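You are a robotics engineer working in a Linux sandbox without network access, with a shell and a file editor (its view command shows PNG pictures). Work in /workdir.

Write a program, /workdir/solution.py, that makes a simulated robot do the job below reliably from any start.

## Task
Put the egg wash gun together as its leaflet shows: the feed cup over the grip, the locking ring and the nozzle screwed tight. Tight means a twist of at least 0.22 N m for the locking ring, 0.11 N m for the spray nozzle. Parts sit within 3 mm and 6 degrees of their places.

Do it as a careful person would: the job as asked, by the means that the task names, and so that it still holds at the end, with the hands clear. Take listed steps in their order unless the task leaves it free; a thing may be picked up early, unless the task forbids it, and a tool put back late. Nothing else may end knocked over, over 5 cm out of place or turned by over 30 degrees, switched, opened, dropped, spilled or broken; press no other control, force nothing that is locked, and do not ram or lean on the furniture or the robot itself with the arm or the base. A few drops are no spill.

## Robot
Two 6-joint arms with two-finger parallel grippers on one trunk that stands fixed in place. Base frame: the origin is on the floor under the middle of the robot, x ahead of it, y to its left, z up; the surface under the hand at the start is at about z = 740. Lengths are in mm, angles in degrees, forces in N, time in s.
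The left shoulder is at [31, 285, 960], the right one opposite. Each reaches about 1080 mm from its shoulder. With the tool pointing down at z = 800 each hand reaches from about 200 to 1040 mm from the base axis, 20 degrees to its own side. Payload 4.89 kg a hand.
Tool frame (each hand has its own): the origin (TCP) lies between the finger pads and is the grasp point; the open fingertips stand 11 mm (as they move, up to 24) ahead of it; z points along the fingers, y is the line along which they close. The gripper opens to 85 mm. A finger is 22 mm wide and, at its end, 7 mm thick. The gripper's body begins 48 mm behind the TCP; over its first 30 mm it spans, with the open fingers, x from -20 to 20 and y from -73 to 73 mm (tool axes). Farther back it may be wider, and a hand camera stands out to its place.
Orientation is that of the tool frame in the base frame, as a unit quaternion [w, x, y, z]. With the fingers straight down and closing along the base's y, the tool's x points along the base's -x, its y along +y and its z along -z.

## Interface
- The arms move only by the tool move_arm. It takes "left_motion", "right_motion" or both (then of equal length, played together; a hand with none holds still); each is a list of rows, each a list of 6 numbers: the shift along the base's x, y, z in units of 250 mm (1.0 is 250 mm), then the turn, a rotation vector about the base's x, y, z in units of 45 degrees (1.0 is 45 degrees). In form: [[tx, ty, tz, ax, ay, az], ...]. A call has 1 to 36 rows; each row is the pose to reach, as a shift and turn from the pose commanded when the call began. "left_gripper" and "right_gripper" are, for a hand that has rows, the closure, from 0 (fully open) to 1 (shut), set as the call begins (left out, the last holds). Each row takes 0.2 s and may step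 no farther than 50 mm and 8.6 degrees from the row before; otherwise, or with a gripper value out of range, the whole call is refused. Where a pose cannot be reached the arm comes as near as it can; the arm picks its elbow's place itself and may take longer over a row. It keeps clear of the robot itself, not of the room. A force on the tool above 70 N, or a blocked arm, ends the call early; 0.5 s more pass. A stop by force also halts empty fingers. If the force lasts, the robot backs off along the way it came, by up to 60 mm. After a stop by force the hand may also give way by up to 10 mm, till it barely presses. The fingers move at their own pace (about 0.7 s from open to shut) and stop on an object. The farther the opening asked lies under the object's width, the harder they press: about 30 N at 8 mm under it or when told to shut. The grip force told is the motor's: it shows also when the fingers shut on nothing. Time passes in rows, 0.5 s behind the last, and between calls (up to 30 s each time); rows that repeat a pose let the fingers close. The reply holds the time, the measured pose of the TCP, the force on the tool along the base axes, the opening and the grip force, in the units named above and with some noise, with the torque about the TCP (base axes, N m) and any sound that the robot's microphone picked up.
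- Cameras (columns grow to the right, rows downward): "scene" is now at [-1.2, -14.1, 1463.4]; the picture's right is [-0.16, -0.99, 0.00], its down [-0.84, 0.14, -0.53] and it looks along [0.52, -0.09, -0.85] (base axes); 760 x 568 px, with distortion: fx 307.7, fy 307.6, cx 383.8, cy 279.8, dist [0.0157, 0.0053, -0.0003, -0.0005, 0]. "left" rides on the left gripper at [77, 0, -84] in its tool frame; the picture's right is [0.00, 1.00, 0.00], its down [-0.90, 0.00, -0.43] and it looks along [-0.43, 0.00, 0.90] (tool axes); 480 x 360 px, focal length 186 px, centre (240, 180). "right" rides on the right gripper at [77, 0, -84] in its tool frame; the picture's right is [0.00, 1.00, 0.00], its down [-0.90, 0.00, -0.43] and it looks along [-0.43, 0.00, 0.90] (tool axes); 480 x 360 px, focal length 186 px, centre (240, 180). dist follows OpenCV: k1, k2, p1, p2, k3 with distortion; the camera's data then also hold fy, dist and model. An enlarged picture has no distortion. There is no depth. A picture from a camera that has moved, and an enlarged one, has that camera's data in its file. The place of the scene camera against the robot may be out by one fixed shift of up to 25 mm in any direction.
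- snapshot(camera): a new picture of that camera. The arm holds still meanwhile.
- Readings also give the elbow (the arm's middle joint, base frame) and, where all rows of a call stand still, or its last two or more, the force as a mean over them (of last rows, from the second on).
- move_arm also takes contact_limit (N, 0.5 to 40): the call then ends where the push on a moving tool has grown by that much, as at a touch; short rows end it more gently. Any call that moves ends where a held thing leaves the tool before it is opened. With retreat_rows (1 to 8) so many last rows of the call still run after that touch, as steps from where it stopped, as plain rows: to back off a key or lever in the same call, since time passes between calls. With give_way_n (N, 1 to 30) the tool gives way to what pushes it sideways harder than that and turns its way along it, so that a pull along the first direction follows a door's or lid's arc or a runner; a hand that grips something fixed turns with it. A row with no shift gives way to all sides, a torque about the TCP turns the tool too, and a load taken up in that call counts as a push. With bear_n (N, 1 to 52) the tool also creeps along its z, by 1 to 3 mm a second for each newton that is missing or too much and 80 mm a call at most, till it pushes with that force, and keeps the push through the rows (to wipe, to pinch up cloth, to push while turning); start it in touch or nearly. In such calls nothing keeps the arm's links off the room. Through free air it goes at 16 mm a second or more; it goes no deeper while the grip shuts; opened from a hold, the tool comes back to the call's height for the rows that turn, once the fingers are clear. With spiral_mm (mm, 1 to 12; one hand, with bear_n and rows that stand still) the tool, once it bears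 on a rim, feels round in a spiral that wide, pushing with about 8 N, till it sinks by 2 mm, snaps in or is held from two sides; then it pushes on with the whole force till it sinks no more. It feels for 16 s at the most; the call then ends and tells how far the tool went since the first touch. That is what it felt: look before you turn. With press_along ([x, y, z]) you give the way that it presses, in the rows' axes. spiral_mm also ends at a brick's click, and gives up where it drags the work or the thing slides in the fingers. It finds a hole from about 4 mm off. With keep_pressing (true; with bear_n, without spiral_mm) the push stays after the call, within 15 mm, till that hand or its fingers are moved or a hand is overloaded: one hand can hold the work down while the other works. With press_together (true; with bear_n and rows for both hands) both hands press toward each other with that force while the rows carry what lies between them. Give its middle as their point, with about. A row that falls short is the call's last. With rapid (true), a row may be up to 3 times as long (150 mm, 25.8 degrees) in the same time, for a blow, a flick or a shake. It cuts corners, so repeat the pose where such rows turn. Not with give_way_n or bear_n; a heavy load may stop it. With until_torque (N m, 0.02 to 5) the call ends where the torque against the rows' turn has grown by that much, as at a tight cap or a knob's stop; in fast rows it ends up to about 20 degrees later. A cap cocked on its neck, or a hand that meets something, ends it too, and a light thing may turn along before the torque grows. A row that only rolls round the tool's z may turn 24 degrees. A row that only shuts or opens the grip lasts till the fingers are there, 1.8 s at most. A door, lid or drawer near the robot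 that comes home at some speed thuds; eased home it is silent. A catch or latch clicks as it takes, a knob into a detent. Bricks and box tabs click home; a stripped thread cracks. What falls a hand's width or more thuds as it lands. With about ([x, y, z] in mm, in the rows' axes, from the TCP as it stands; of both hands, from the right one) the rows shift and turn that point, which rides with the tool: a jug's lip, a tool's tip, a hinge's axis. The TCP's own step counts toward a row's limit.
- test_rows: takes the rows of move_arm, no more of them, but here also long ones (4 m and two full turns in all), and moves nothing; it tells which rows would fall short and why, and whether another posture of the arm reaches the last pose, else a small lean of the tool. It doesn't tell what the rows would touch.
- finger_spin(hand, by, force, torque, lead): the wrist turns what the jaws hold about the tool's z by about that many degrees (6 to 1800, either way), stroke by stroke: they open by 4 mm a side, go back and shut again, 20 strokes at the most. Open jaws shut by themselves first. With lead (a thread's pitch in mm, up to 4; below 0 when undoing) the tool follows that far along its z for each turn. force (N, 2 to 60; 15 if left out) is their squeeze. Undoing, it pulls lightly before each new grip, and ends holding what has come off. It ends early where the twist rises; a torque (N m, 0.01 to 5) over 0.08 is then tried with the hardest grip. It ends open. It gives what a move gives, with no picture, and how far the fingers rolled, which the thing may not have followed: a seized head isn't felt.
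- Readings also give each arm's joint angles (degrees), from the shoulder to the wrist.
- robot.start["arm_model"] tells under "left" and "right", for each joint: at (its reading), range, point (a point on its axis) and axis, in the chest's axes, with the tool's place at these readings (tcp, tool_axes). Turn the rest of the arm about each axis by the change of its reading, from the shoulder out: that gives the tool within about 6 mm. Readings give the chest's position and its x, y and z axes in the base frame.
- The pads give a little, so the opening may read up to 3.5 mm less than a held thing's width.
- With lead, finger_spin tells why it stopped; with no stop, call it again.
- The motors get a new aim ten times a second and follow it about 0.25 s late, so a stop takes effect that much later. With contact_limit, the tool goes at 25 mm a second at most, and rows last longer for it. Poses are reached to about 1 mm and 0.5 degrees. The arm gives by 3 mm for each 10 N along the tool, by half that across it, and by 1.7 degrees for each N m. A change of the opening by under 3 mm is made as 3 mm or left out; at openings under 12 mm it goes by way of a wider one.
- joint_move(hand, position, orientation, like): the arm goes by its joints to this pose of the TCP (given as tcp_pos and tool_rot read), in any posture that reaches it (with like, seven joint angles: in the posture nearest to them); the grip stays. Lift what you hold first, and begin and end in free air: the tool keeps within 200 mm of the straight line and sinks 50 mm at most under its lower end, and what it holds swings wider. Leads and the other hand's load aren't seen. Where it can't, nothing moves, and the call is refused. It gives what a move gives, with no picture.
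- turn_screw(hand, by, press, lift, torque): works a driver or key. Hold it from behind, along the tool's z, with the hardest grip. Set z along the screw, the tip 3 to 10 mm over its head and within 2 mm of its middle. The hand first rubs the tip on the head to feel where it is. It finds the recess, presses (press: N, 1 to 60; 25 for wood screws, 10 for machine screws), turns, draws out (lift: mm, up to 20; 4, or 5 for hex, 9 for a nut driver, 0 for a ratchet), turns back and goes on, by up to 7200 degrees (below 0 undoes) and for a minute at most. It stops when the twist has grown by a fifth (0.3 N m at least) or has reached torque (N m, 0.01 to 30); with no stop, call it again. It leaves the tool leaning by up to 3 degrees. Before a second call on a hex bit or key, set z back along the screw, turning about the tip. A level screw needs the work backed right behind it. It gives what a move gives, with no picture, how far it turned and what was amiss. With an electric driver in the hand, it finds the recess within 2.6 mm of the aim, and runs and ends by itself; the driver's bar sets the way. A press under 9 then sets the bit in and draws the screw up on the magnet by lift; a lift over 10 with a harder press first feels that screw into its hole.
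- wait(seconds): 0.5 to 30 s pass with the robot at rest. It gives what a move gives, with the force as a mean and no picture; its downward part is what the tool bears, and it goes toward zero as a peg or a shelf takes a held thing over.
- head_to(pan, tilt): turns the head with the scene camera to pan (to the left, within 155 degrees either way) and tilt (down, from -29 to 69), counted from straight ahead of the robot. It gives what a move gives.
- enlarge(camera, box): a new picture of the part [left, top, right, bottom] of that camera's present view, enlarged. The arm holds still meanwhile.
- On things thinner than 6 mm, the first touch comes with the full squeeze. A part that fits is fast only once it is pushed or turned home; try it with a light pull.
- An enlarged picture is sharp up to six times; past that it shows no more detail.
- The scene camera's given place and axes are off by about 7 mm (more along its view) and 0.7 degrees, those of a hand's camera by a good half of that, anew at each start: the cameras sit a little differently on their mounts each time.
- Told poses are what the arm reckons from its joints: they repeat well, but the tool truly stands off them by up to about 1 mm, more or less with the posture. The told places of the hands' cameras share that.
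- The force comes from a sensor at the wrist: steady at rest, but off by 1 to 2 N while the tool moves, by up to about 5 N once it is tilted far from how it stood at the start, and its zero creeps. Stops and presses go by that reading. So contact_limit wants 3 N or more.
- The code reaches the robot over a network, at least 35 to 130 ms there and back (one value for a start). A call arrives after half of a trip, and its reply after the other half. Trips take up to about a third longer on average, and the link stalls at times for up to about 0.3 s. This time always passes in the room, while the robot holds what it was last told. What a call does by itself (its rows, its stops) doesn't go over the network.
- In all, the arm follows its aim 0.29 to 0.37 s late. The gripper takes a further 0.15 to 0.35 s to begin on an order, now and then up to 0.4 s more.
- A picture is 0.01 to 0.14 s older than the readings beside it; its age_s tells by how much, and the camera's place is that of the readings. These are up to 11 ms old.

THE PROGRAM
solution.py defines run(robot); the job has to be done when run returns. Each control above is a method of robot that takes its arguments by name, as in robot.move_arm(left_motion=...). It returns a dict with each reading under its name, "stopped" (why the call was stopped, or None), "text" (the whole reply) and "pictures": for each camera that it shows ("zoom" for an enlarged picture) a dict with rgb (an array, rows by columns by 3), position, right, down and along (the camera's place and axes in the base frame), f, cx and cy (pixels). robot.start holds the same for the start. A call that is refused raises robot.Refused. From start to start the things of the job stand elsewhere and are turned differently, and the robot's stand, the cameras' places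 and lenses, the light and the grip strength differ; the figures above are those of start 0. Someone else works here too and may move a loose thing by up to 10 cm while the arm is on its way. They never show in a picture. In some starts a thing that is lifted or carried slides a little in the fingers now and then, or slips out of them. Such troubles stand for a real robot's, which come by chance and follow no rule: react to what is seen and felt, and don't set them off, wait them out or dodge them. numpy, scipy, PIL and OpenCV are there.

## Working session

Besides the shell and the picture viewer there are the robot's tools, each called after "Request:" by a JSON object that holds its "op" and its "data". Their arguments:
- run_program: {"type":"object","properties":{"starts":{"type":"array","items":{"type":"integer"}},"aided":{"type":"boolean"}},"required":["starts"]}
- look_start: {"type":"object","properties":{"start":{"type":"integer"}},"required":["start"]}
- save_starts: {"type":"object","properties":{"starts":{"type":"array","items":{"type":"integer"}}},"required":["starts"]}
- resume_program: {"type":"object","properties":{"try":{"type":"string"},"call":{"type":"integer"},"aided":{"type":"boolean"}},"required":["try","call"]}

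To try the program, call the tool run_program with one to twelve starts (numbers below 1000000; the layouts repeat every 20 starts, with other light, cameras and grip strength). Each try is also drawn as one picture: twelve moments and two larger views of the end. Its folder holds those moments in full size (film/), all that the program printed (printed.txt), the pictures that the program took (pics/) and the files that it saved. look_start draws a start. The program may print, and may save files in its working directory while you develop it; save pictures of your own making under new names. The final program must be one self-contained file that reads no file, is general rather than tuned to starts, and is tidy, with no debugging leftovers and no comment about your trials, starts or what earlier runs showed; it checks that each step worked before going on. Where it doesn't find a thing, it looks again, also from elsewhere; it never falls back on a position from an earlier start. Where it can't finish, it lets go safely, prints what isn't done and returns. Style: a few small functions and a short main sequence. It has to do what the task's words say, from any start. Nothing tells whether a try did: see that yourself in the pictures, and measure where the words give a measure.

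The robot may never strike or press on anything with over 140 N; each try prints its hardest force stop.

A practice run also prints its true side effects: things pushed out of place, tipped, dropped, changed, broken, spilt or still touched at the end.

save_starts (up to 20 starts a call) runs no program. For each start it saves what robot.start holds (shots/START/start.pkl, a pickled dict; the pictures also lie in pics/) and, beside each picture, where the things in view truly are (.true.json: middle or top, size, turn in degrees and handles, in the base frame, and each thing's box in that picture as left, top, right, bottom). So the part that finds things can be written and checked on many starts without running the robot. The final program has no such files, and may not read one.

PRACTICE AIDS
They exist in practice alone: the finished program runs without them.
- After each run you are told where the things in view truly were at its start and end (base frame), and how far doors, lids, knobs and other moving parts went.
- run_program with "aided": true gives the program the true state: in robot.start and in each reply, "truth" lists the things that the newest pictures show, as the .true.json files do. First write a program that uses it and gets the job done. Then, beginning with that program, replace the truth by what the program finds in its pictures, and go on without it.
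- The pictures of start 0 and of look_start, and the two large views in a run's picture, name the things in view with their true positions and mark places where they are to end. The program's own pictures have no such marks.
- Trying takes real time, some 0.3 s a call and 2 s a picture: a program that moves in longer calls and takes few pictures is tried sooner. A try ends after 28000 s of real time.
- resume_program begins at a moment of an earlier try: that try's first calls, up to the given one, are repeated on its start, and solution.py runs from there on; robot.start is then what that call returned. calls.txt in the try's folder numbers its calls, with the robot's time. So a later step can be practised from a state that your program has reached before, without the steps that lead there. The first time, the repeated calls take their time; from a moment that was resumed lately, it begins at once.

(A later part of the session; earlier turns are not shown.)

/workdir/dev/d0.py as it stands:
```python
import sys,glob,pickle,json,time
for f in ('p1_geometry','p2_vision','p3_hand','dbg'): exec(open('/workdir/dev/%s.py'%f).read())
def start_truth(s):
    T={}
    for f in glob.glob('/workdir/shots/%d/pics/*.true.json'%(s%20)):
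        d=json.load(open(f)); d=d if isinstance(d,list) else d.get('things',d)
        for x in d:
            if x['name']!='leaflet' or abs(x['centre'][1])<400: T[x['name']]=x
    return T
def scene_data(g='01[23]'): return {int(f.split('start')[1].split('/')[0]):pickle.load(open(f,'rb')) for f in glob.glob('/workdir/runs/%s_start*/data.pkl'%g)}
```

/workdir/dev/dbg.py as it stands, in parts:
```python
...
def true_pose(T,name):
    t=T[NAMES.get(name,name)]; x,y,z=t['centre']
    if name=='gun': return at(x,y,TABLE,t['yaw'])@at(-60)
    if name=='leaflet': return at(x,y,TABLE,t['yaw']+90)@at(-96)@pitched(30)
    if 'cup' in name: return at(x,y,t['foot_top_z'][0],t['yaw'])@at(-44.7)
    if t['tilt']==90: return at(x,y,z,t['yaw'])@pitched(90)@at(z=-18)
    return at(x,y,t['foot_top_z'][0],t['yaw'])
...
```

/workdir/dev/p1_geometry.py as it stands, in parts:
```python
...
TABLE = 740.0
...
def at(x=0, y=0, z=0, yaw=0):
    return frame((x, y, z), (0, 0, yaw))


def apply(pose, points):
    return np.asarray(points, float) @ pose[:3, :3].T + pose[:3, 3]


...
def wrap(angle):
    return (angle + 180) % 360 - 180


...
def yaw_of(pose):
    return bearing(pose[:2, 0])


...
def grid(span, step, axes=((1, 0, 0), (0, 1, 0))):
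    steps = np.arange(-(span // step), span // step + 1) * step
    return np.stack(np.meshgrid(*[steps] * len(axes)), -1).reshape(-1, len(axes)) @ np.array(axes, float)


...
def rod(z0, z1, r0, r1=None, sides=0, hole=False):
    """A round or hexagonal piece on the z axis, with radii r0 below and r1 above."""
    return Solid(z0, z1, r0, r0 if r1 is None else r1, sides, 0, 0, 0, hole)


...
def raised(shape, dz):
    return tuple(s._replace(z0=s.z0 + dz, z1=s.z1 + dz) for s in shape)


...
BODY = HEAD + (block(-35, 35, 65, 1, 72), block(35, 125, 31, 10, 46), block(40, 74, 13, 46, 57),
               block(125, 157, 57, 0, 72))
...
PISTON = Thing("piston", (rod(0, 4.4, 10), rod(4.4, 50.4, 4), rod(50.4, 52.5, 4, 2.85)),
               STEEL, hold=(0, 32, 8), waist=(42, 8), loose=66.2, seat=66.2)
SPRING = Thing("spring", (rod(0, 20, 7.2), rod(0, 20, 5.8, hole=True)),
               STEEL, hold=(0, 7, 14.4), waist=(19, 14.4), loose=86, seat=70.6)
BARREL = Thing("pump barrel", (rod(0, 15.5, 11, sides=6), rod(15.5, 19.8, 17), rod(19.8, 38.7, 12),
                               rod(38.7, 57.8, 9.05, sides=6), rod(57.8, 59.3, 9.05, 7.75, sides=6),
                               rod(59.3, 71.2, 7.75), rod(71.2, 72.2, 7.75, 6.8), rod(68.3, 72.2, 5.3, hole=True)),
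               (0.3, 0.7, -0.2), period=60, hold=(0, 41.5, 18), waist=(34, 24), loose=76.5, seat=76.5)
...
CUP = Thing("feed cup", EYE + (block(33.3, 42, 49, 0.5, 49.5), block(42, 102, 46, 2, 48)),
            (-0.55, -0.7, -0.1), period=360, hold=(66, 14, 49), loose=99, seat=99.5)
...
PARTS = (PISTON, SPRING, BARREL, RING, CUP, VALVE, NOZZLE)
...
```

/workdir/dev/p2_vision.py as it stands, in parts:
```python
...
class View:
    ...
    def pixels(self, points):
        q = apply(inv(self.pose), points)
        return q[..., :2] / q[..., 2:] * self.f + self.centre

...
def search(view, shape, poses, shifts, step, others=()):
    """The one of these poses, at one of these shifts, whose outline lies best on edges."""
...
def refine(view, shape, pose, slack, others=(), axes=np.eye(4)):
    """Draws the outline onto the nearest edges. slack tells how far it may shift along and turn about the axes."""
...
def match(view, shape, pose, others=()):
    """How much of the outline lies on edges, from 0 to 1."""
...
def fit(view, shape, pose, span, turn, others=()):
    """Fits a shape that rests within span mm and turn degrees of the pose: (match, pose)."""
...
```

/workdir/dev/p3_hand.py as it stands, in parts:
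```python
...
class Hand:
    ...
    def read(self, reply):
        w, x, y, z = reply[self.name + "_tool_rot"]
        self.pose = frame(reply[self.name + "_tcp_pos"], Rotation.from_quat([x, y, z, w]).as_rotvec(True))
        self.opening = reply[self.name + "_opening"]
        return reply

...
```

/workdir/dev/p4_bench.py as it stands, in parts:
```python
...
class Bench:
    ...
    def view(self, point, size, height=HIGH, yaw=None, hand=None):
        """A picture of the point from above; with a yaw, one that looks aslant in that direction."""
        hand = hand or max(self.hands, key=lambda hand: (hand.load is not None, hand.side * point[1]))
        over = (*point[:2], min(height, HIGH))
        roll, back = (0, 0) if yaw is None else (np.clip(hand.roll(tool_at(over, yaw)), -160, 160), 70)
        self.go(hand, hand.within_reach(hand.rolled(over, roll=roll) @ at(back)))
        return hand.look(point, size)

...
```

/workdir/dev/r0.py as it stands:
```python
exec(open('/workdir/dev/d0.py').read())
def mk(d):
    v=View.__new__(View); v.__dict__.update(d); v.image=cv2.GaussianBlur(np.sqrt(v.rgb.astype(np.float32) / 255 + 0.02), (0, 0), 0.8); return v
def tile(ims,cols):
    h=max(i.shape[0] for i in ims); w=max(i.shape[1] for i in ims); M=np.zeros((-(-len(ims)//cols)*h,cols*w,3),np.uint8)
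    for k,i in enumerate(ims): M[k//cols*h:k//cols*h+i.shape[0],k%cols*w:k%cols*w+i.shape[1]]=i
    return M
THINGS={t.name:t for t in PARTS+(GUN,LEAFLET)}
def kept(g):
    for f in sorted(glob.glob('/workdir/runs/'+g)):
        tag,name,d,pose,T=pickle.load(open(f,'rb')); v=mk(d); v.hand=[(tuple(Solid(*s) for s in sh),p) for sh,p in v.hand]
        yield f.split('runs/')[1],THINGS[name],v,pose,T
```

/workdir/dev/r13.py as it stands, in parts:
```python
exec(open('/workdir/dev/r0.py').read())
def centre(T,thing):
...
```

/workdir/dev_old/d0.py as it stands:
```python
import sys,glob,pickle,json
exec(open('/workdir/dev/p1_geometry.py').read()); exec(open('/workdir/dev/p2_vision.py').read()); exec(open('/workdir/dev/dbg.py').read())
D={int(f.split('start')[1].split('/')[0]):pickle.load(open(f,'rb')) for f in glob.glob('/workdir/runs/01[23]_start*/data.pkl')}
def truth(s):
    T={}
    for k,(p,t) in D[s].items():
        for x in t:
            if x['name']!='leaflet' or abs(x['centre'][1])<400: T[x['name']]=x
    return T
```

View /workdir/m.png

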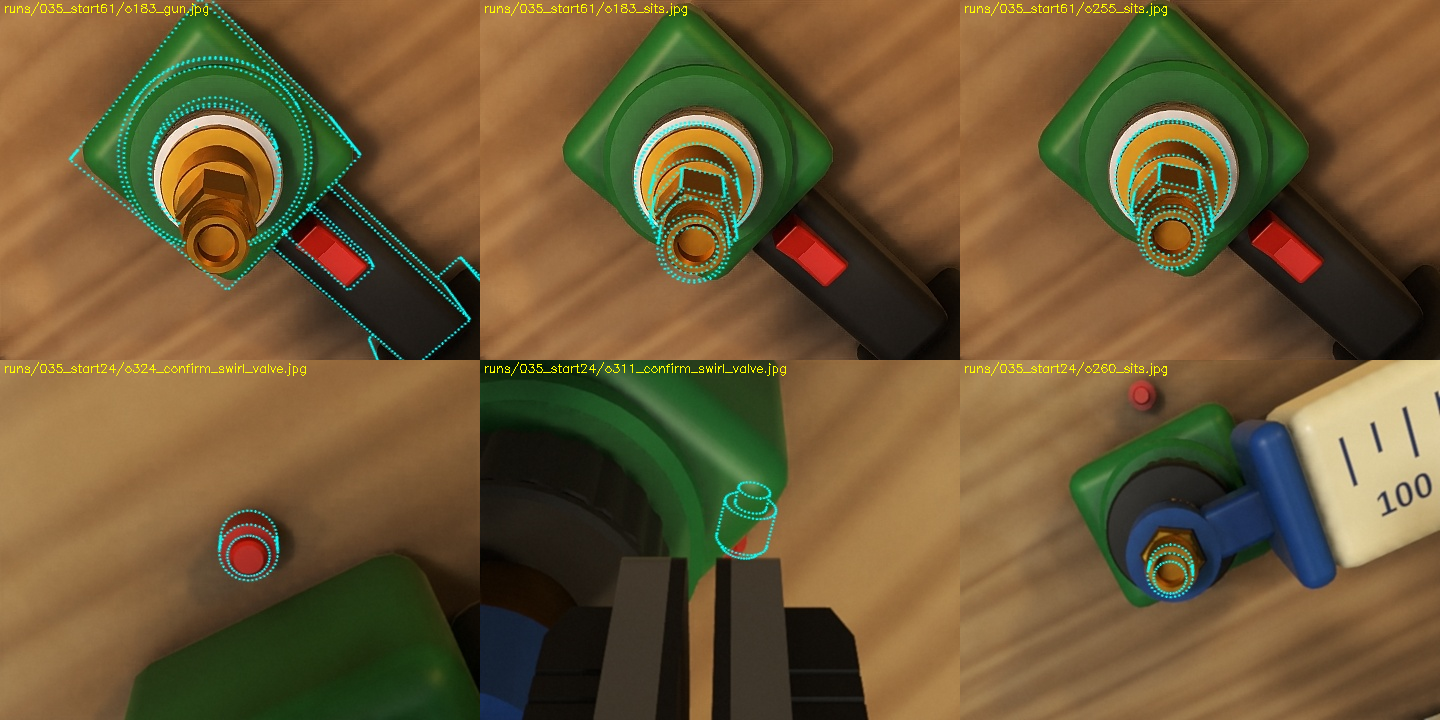

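```bash
cd /workdir/dev; cat > r14.py <<'E'
exec(open('/workdir/dev/r0.py').read())
def gunshape(built):
    whole=sum((raised(p.shape,h) for p,h in built.items()),BODY)
    return tuple(s for s in whole if not s.hole) if BARREL in built else BODY
def zs(view,part,gun,height,slack=0.3):
    hidden = view.hand + ([(BODY, gun)] if part in (PISTON, SPRING, BARREL) else [])
    pose = search(view, part.shape, [gun @ at(z=height + 8)], grid(16, 0.5, [(0, 0, 1)]), 0.8, hidden)
    pose = refine(view, part.shape, pose, (slack, slack, 2, 0, 0, 2 * (part.period > 15)), hidden)
    return match(view, part.shape, pose, hidden), pose[2, 3] - TABLE - height
rows=[]
for f,part,v,pose,T in kept('03[15]*/k*_sits.pkl'):
    d,n=f.split('/k'); n=int(n[:3])
    sitsn={int(g.split('/k')[-1][:3]) for g in glob.glob('/workdir/runs/%s/k*_sits.pkl'%d)}
    prev=[g for g in sorted(glob.glob('/workdir/runs/%s/k*_gun.pkl'%d)) if int(g.split('/k')[-1][:3])<n and int(g.split('/k')[-1][:3]) not in sitsn]
    prior=pickle.load(open(prev[-1],'rb'))[3]
    tg=true_pose(T,'gun'); tp=true_pose(T,part.name)
    tz=tp[2,3]-TABLE+(4.5 if part is CUP else 0)
    height=min((part.loose if part.twist else part.seat,part.seat),key=lambda h:abs(h-tz))
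    there=abs(tz-height)<3 and norm((tp-tg)[:2,3])<4
    built={p:p.seat for p in PARTS[:PARTS.index(part)]}
    s0,g0=fit(v,gunshape(built),prior,8,9,[(part.shape,prior@at(z=height)),*v.hand])
    s1,g1=fit(v,gunshape({**built,part:height}),prior,8,9,v.hand)
    r=[f,part.name,there]+[(norm((g-tg)[:2,3]),wrap(yaw_of(g)-yaw_of(tg)),s,*zs(v,part,g,height)) for s,g in ((s0,g0),(s1,g1),(0,prior))]
    rows.append(r)
    ok=[x[3]>0.43 and abs(x[4])<(6 if part is SPRING else 2.5) for x in r[3:]]
    if not there or not all(ok[:2]): print(f[:16],part.name[:9],there,' | '.join('e%.1f y%.0f g%.2f s%.2f z%.1f'%x for x in r[3:]))
pickle.dump(rows,open('r14.pkl','wb'))
for p in PARTS:
    a=np.array([r[3:] for r in rows if r[2] and r[1]==p.name])
    print(p.name,len(a),'err',a[:,:,0].mean(0),a[:,:,0].max(0),'|z|',abs(a[:,:,4]).max(0),'smin',a[:,:,3].min(0),'gmin',a[:,:2,2].min(0))
E
time python3 r14.py
```

```text
031_start60/k285 spray noz True e1.4 y-2 g0.52 s0.61 z-2.7 | e1.4 y-2 g0.53 s0.61 z-2.7 | e1.1 y1 g0.00 s0.71 z1.4
035_start22/k224 locking r True e2.9 y-1 g0.50 s0.52 z-3.4 | e0.8 y0 g0.60 s0.67 z0.4 | e0.9 y2 g0.00 s0.66 z0.1
035_start23/k177 pump barr False e1.9 y-0 g0.59 s0.27 z-8.1 | e1.9 y-0 g0.46 s0.27 z-8.2 | e1.9 y-0 g0.00 s0.26 z-8.0
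035_start23/k179 pump barr False e1.7 y0 g0.57 s0.23 z-4.7 | e1.8 y1 g0.47 s0.26 z-5.5 | e1.9 y-0 g0.00 s0.20 z6.2
035_start23/k182 pump barr False e2.2 y0 g0.56 s0.19 z9.3 | e2.0 y0 g0.46 s0.19 z9.5 | e1.9 y-0 g0.00 s0.19 z9.7
035_start23/k335 pump barr False e1.8 y-0 g0.59 s0.20 z13.0 | e1.8 y-0 g0.46 s0.20 z13.1 | e1.9 y-0 g0.00 s0.20 z8.1
035_start23/k337 pump barr False e2.8 y-0 g0.60 s0.24 z-7.5 | e3.4 y-0 g0.51 s0.28 z-8.9 | e1.9 y-0 g0.00 s0.20 z4.5
035_start23/k340 pump barr False e1.9 y1 g0.54 s0.19 z7.7 | e1.8 y0 g0.45 s0.19 z8.7 | e1.9 y-0 g0.00 s0.20 z8.5
035_start23/k486 pump barr False e2.1 y-0 g0.58 s0.21 z9.7 | e2.1 y-0 g0.45 s0.21 z9.6 | e1.9 y-0 g0.00 s0.20 z9.4
035_start23/k488 pump barr False e1.5 y0 g0.58 s0.24 z-7.8 | e3.4 y-0 g0.50 s0.25 z-6.7 | e1.9 y-0 g0.00 s0.21 z-2.6
035_start23/k491 pump barr False e2.0 y0 g0.55 s0.18 z6.9 | e1.9 y0 g0.45 s0.16 z17.4 | e1.9 y-0 g0.00 s0.18 z8.1
035_start23/k635 pump barr False e2.0 y-0 g0.58 s0.22 z12.7 | e2.1 y-0 g0.46 s0.22 z12.7 | e1.9 y-0 g0.00 s0.22 z10.9
035_start23/k637 pump barr False e2.7 y-0 g0.59 s0.23 z-8.3 | e3.5 y-1 g0.50 s0.27 z-6.6 | e1.9 y-0 g0.00 s0.19 z4.0
035_start23/k640 pump barr False e1.9 y-0 g0.56 s0.20 z9.0 | e1.9 y-1 g0.44 s0.19 z8.7 | e1.9 y-0 g0.00 s0.20 z8.9
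035_start23/k798 pump barr False e2.0 y-0 g0.59 s0.21 z13.4 | e2.0 y-0 g0.46 s0.24 z-8.1 | e1.9 y-0 g0.00 s0.26 z-8.5
035_start23/k800 pump barr False e3.0 y-0 g0.58 s0.23 z-7.5 | e3.7 y-0 g0.50 s0.28 z-4.2 | e1.9 y-0 g0.00 s0.24 z-7.7
035_start23/k803 pump barr False e2.1 y-0 g0.54 s0.17 z16.9 | e2.0 y0 g0.45 s0.23 z-8.2 | e1.9 y-0 g0.00 s0.20 z6.2
035_start24/k155 spring True e4.0 y-0 g0.47 s0.51 z6.9 | e4.0 y-0 g0.46 s0.51 z6.8 | e1.1 y-0 g0.00 s0.43 z4.4
035_start24/k260 swirl val False e0.5 y1 g0.53 s0.55 z-4.8 | e0.5 y0 g0.52 s0.54 z-4.8 | e2.4 y0 g0.00 s0.31 z-7.6
035_start24/k262 swirl val False e0.1 y1 g0.60 s0.57 z-4.7 | e0.1 y1 g0.58 s0.57 z-4.7 | e2.4 y0 g0.00 s0.41 z-6.2
035_start24/k265 swirl val False e0.5 y-1 g0.52 s0.49 z-4.8 | e0.6 y0 g0.49 s0.50 z-4.3 | e2.4 y0 g0.00 s0.28 z-7.6
035_start25/k274 spring True e1.4 y-0 g0.57 s0.36 z-0.5 | e1.4 y-0 g0.57 s0.36 z-0.5 | e1.5 y-0 g0.00 s0.35 z1.2
035_start25/k361 feed cup True e1.5 y-1 g0.55 s0.59 z-2.9 | e1.4 y-1 g0.56 s0.57 z-0.5 | e1.7 y-4 g0.00 s0.50 z4.4
035_start26/k155 piston False e0.1 y-0 g0.52 s0.30 z7.2 | e0.1 y-0 g0.52 s0.30 z7.2 | e0.4 y-0 g0.00 s0.29 z6.1
035_start26/k157 piston False e0.4 y-0 g0.53 s0.16 z-1.9 | e0.4 y-0 g0.53 s0.15 z-1.9 | e0.4 y-0 g0.00 s0.23 z7.2
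035_start26/k160 piston False e0.3 y-0 g0.54 s0.22 z5.9 | e0.3 y-0 g0.54 s0.22 z5.8 | e0.4 y-0 g0.00 s0.18 z0.9
035_start26/k170 piston False e0.3 y-1 g0.53 s0.33 z-7.5 | e0.3 y-1 g0.53 s0.33 z-7.6 | e0.4 y-0 g0.00 s0.32 z-7.3
035_start26/k172 piston False e0.3 y-0 g0.53 s0.22 z6.7 | e0.3 y-0 g0.53 s0.22 z6.7 | e0.4 y-0 g0.00 s0.23 z7.4
035_start26/k175 piston False e0.2 y-0 g0.54 s0.23 z6.5 | e0.2 y-0 g0.54 s0.24 z6.5 | e0.4 y-0 g0.00 s0.22 z-5.2
035_start26/k293 piston False e0.1 y-0 g0.52 s0.33 z-8.2 | e0.1 y-0 g0.52 s0.33 z-8.2 | e0.4 y-0 g0.00 s0.31 z-7.8
035_start26/k295 piston False e0.4 y-0 g0.52 s0.16 z-2.2 | e0.4 y-0 g0.53 s0.17 z-1.3 | e0.4 y-0 g0.00 s0.24 z7.4
035_start26/k298 piston False e0.0 y-1 g0.55 s0.22 z6.3 | e0.0 y-1 g0.55 s0.17 z-3.6 | e0.4 y-0 g0.00 s0.24 z3.4
035_start26/k410 piston False e0.3 y-0 g0.53 s0.32 z-8.4 | e0.3 y-0 g0.52 s0.32 z-8.4 | e0.4 y-0 g0.00 s0.32 z-8.1
035_start26/k412 piston False e0.4 y-0 g0.53 s0.16 z-1.8 | e0.4 y-0 g0.53 s0.16 z-1.7 | e0.4 y-0 g0.00 s0.16 z-1.0
035_start26/k415 piston False e0.3 y-1 g0.54 s0.24 z6.1 | e0.3 y-1 g0.54 s0.24 z6.1 | e0.4 y-0 g0.00 s0.19 z0.5
035_start26/k534 piston False e0.2 y-0 g0.52 s0.37 z-8.5 | e0.2 y-0 g0.52 s0.37 z-8.5 | e0.4 y-0 g0.00 s0.33 z-7.9
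035_start26/k536 piston False e0.2 y-0 g0.53 s0.17 z-2.0 | e0.2 y-0 g0.53 s0.18 z-1.8 | e0.4 y-0 g0.00 s0.17 z-1.1
035_start26/k539 piston False e0.2 y-0 g0.54 s0.21 z1.9 | e0.2 y-0 g0.54 s0.21 z1.9 | e0.4 y-0 g0.00 s0.21 z-5.4
035_start26/k663 piston False e0.2 y-1 g0.52 s0.30 z-8.0 | e0.2 y-1 g0.52 s0.30 z-7.9 | e0.4 y-0 g0.00 s0.28 z-8.2
035_start26/k665 piston False e0.4 y-0 g0.53 s0.15 z-1.5 | e0.4 y-0 g0.53 s0.14 z-1.9 | e0.4 y-0 g0.00 s0.14 z-1.4
035_start26/k668 piston False e0.3 y-0 g0.53 s0.17 z-2.8 | e0.3 y-0 g0.53 s0.18 z-2.7 | e0.4 y-0 g0.00 s0.19 z-3.8
035_start61/k158 spring True e0.9 y0 g0.57 s0.42 z-1.7 | e0.9 y0 g0.56 s0.42 z-1.7 | e0.5 y0 g0.00 s0.39 z-0.7
035_start61/k183 pump barr True e1.9 y0 g0.56 s0.57 z10.8 | e0.7 y1 g0.58 s0.73 z0.8 | e0.4 y0 g0.00 s0.73 z1.2
035_start61/k188 pump barr True e3.4 y-0 g0.53 s0.58 z11.6 | e0.8 y1 g0.57 s0.75 z0.5 | e0.4 y0 g0.00 s0.75 z0.6
piston 8 err [1.16 1.17 1.29] [2.03 2.04 1.98] |z| [1.57 1.56 1.21] smin [0.67 0.67 0.67] gmin [0.53 0.53]
spring 11 err [1.38 1.38 1.12] [4.01 3.99 1.88] |z| [6.87 6.85 4.78] smin [0.36 0.36 0.35] gmin [0.47 0.46]
pump barrel 10 err [1.17 0.82 0.67] [3.35 1.81 1.55] |z| [11.59  0.8   1.24] smin [0.57 0.72 0.72] gmin [0.53 0.57]
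locking ring 14 err [1.11 0.86 1.  ] [2.9  1.86 1.99] |z| [3.37 1.   1.12] smin [0.52 0.51 0.51] gmin [0.45 0.48]
feed cup 8 err [0.88 0.88 1.11] [1.45 1.41 2.43] |z| [2.91 1.66 4.36] smin [0.5  0.52 0.34] gmin [0.46 0.46]
swirl valve 6 err [0.56 0.58 0.54] [0.87 0.91 1.14] |z| [1.53 1.25 1.79] smin [0.59 0.59 0.6 ] gmin [0.52 0.52]
spray nozzle 11 err [0.91 0.93 0.79] [1.38 1.39 1.1 ] |z| [2.73 2.75 1.4 ] smin [0.61 0.61 0.58] gmin [0.5  0.52]
real	5m56.407s
user	5m38.319s
sys	0m17.891s
```

```bash
cd /workdir/dev; cat > r15.py <<'E'
exec(open('/workdir/dev/r0.py').read())
ims=[]
shapes={'full':SPRING.shape,'top':(rod(18.6,20,7.2),rod(18.6,20,5.8,hole=True)),'coils':tuple(s for z in (20,16.7,13.4,10.1) for s in (rod(z-1.2,z,7.2),rod(z-1.2,z,5.8,hole=True)))}
for f,part,v,pose,T in kept('03[15]*/k*_sits.pkl'):
    if part not in (PISTON,SPRING) or 'start26' in f: continue
    gun=pickle.load(open('/workdir/runs/'+f.replace('sits','gun'),'rb'))[3]
    out=[]
    for n,sh in shapes.items():
        hidden=v.hand+[(BODY,gun),(PISTON.shape,gun@at(z=66.2))]
        p=search(v,sh,[gun@at(z=70.6)],grid(1.5,0.5,np.eye(3)),0.8,hidden)
        p=refine(v,sh,p,(1,1,1,0,0,0),hidden)
        out.append('%.2f'%match(v,sh,p,hidden))
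    print(f[:16],part.name,*out)
    u=v.pixels(apply(gun,(0,0,92))).astype(int); ims.append(v.rgb[max(0,u[1]-60):u[1]+80,u[0]-60:u[0]+60,::-1])
cv2.imwrite('/workdir/m.png',cv2.resize(tile(ims,7),None,fx=1.7,fy=1.7,interpolation=cv2.INTER_CUBIC))
E
python3 r15.py
```

```text
031_start60/k131 piston 0.37 0.32 0.41
031_start60/k155 spring 0.79 0.82 0.63
031_start61/k162 piston 0.33 0.34 0.49
031_start61/k187 spring 0.80 0.81 0.72
031_start69/k133 piston 0.34 0.40 0.41
031_start69/k155 spring 0.73 0.82 0.71
035_start22/k139 piston 0.48 0.49 0.37
035_start22/k161 spring 0.66 0.85 0.68
035_start23/k140 piston 0.53 0.47 0.51
035_start23/k162 spring 0.76 0.81 0.71
035_start24/k130 piston 0.43 0.42 0.35
035_start24/k155 spring 0.63 0.70 0.59
035_start24/k157 spring 0.72 0.72 0.62
035_start25/k197 piston 0.40 0.33 0.31
035_start25/k274 spring 0.76 0.76 0.66
035_start25/k276 spring 0.80 0.83 0.69
035_start61/k133 piston 0.31 0.31 0.41
035_start61/k158 spring 0.83 0.84 0.73
035_start61/k160 spring 0.81 0.84 0.72
```

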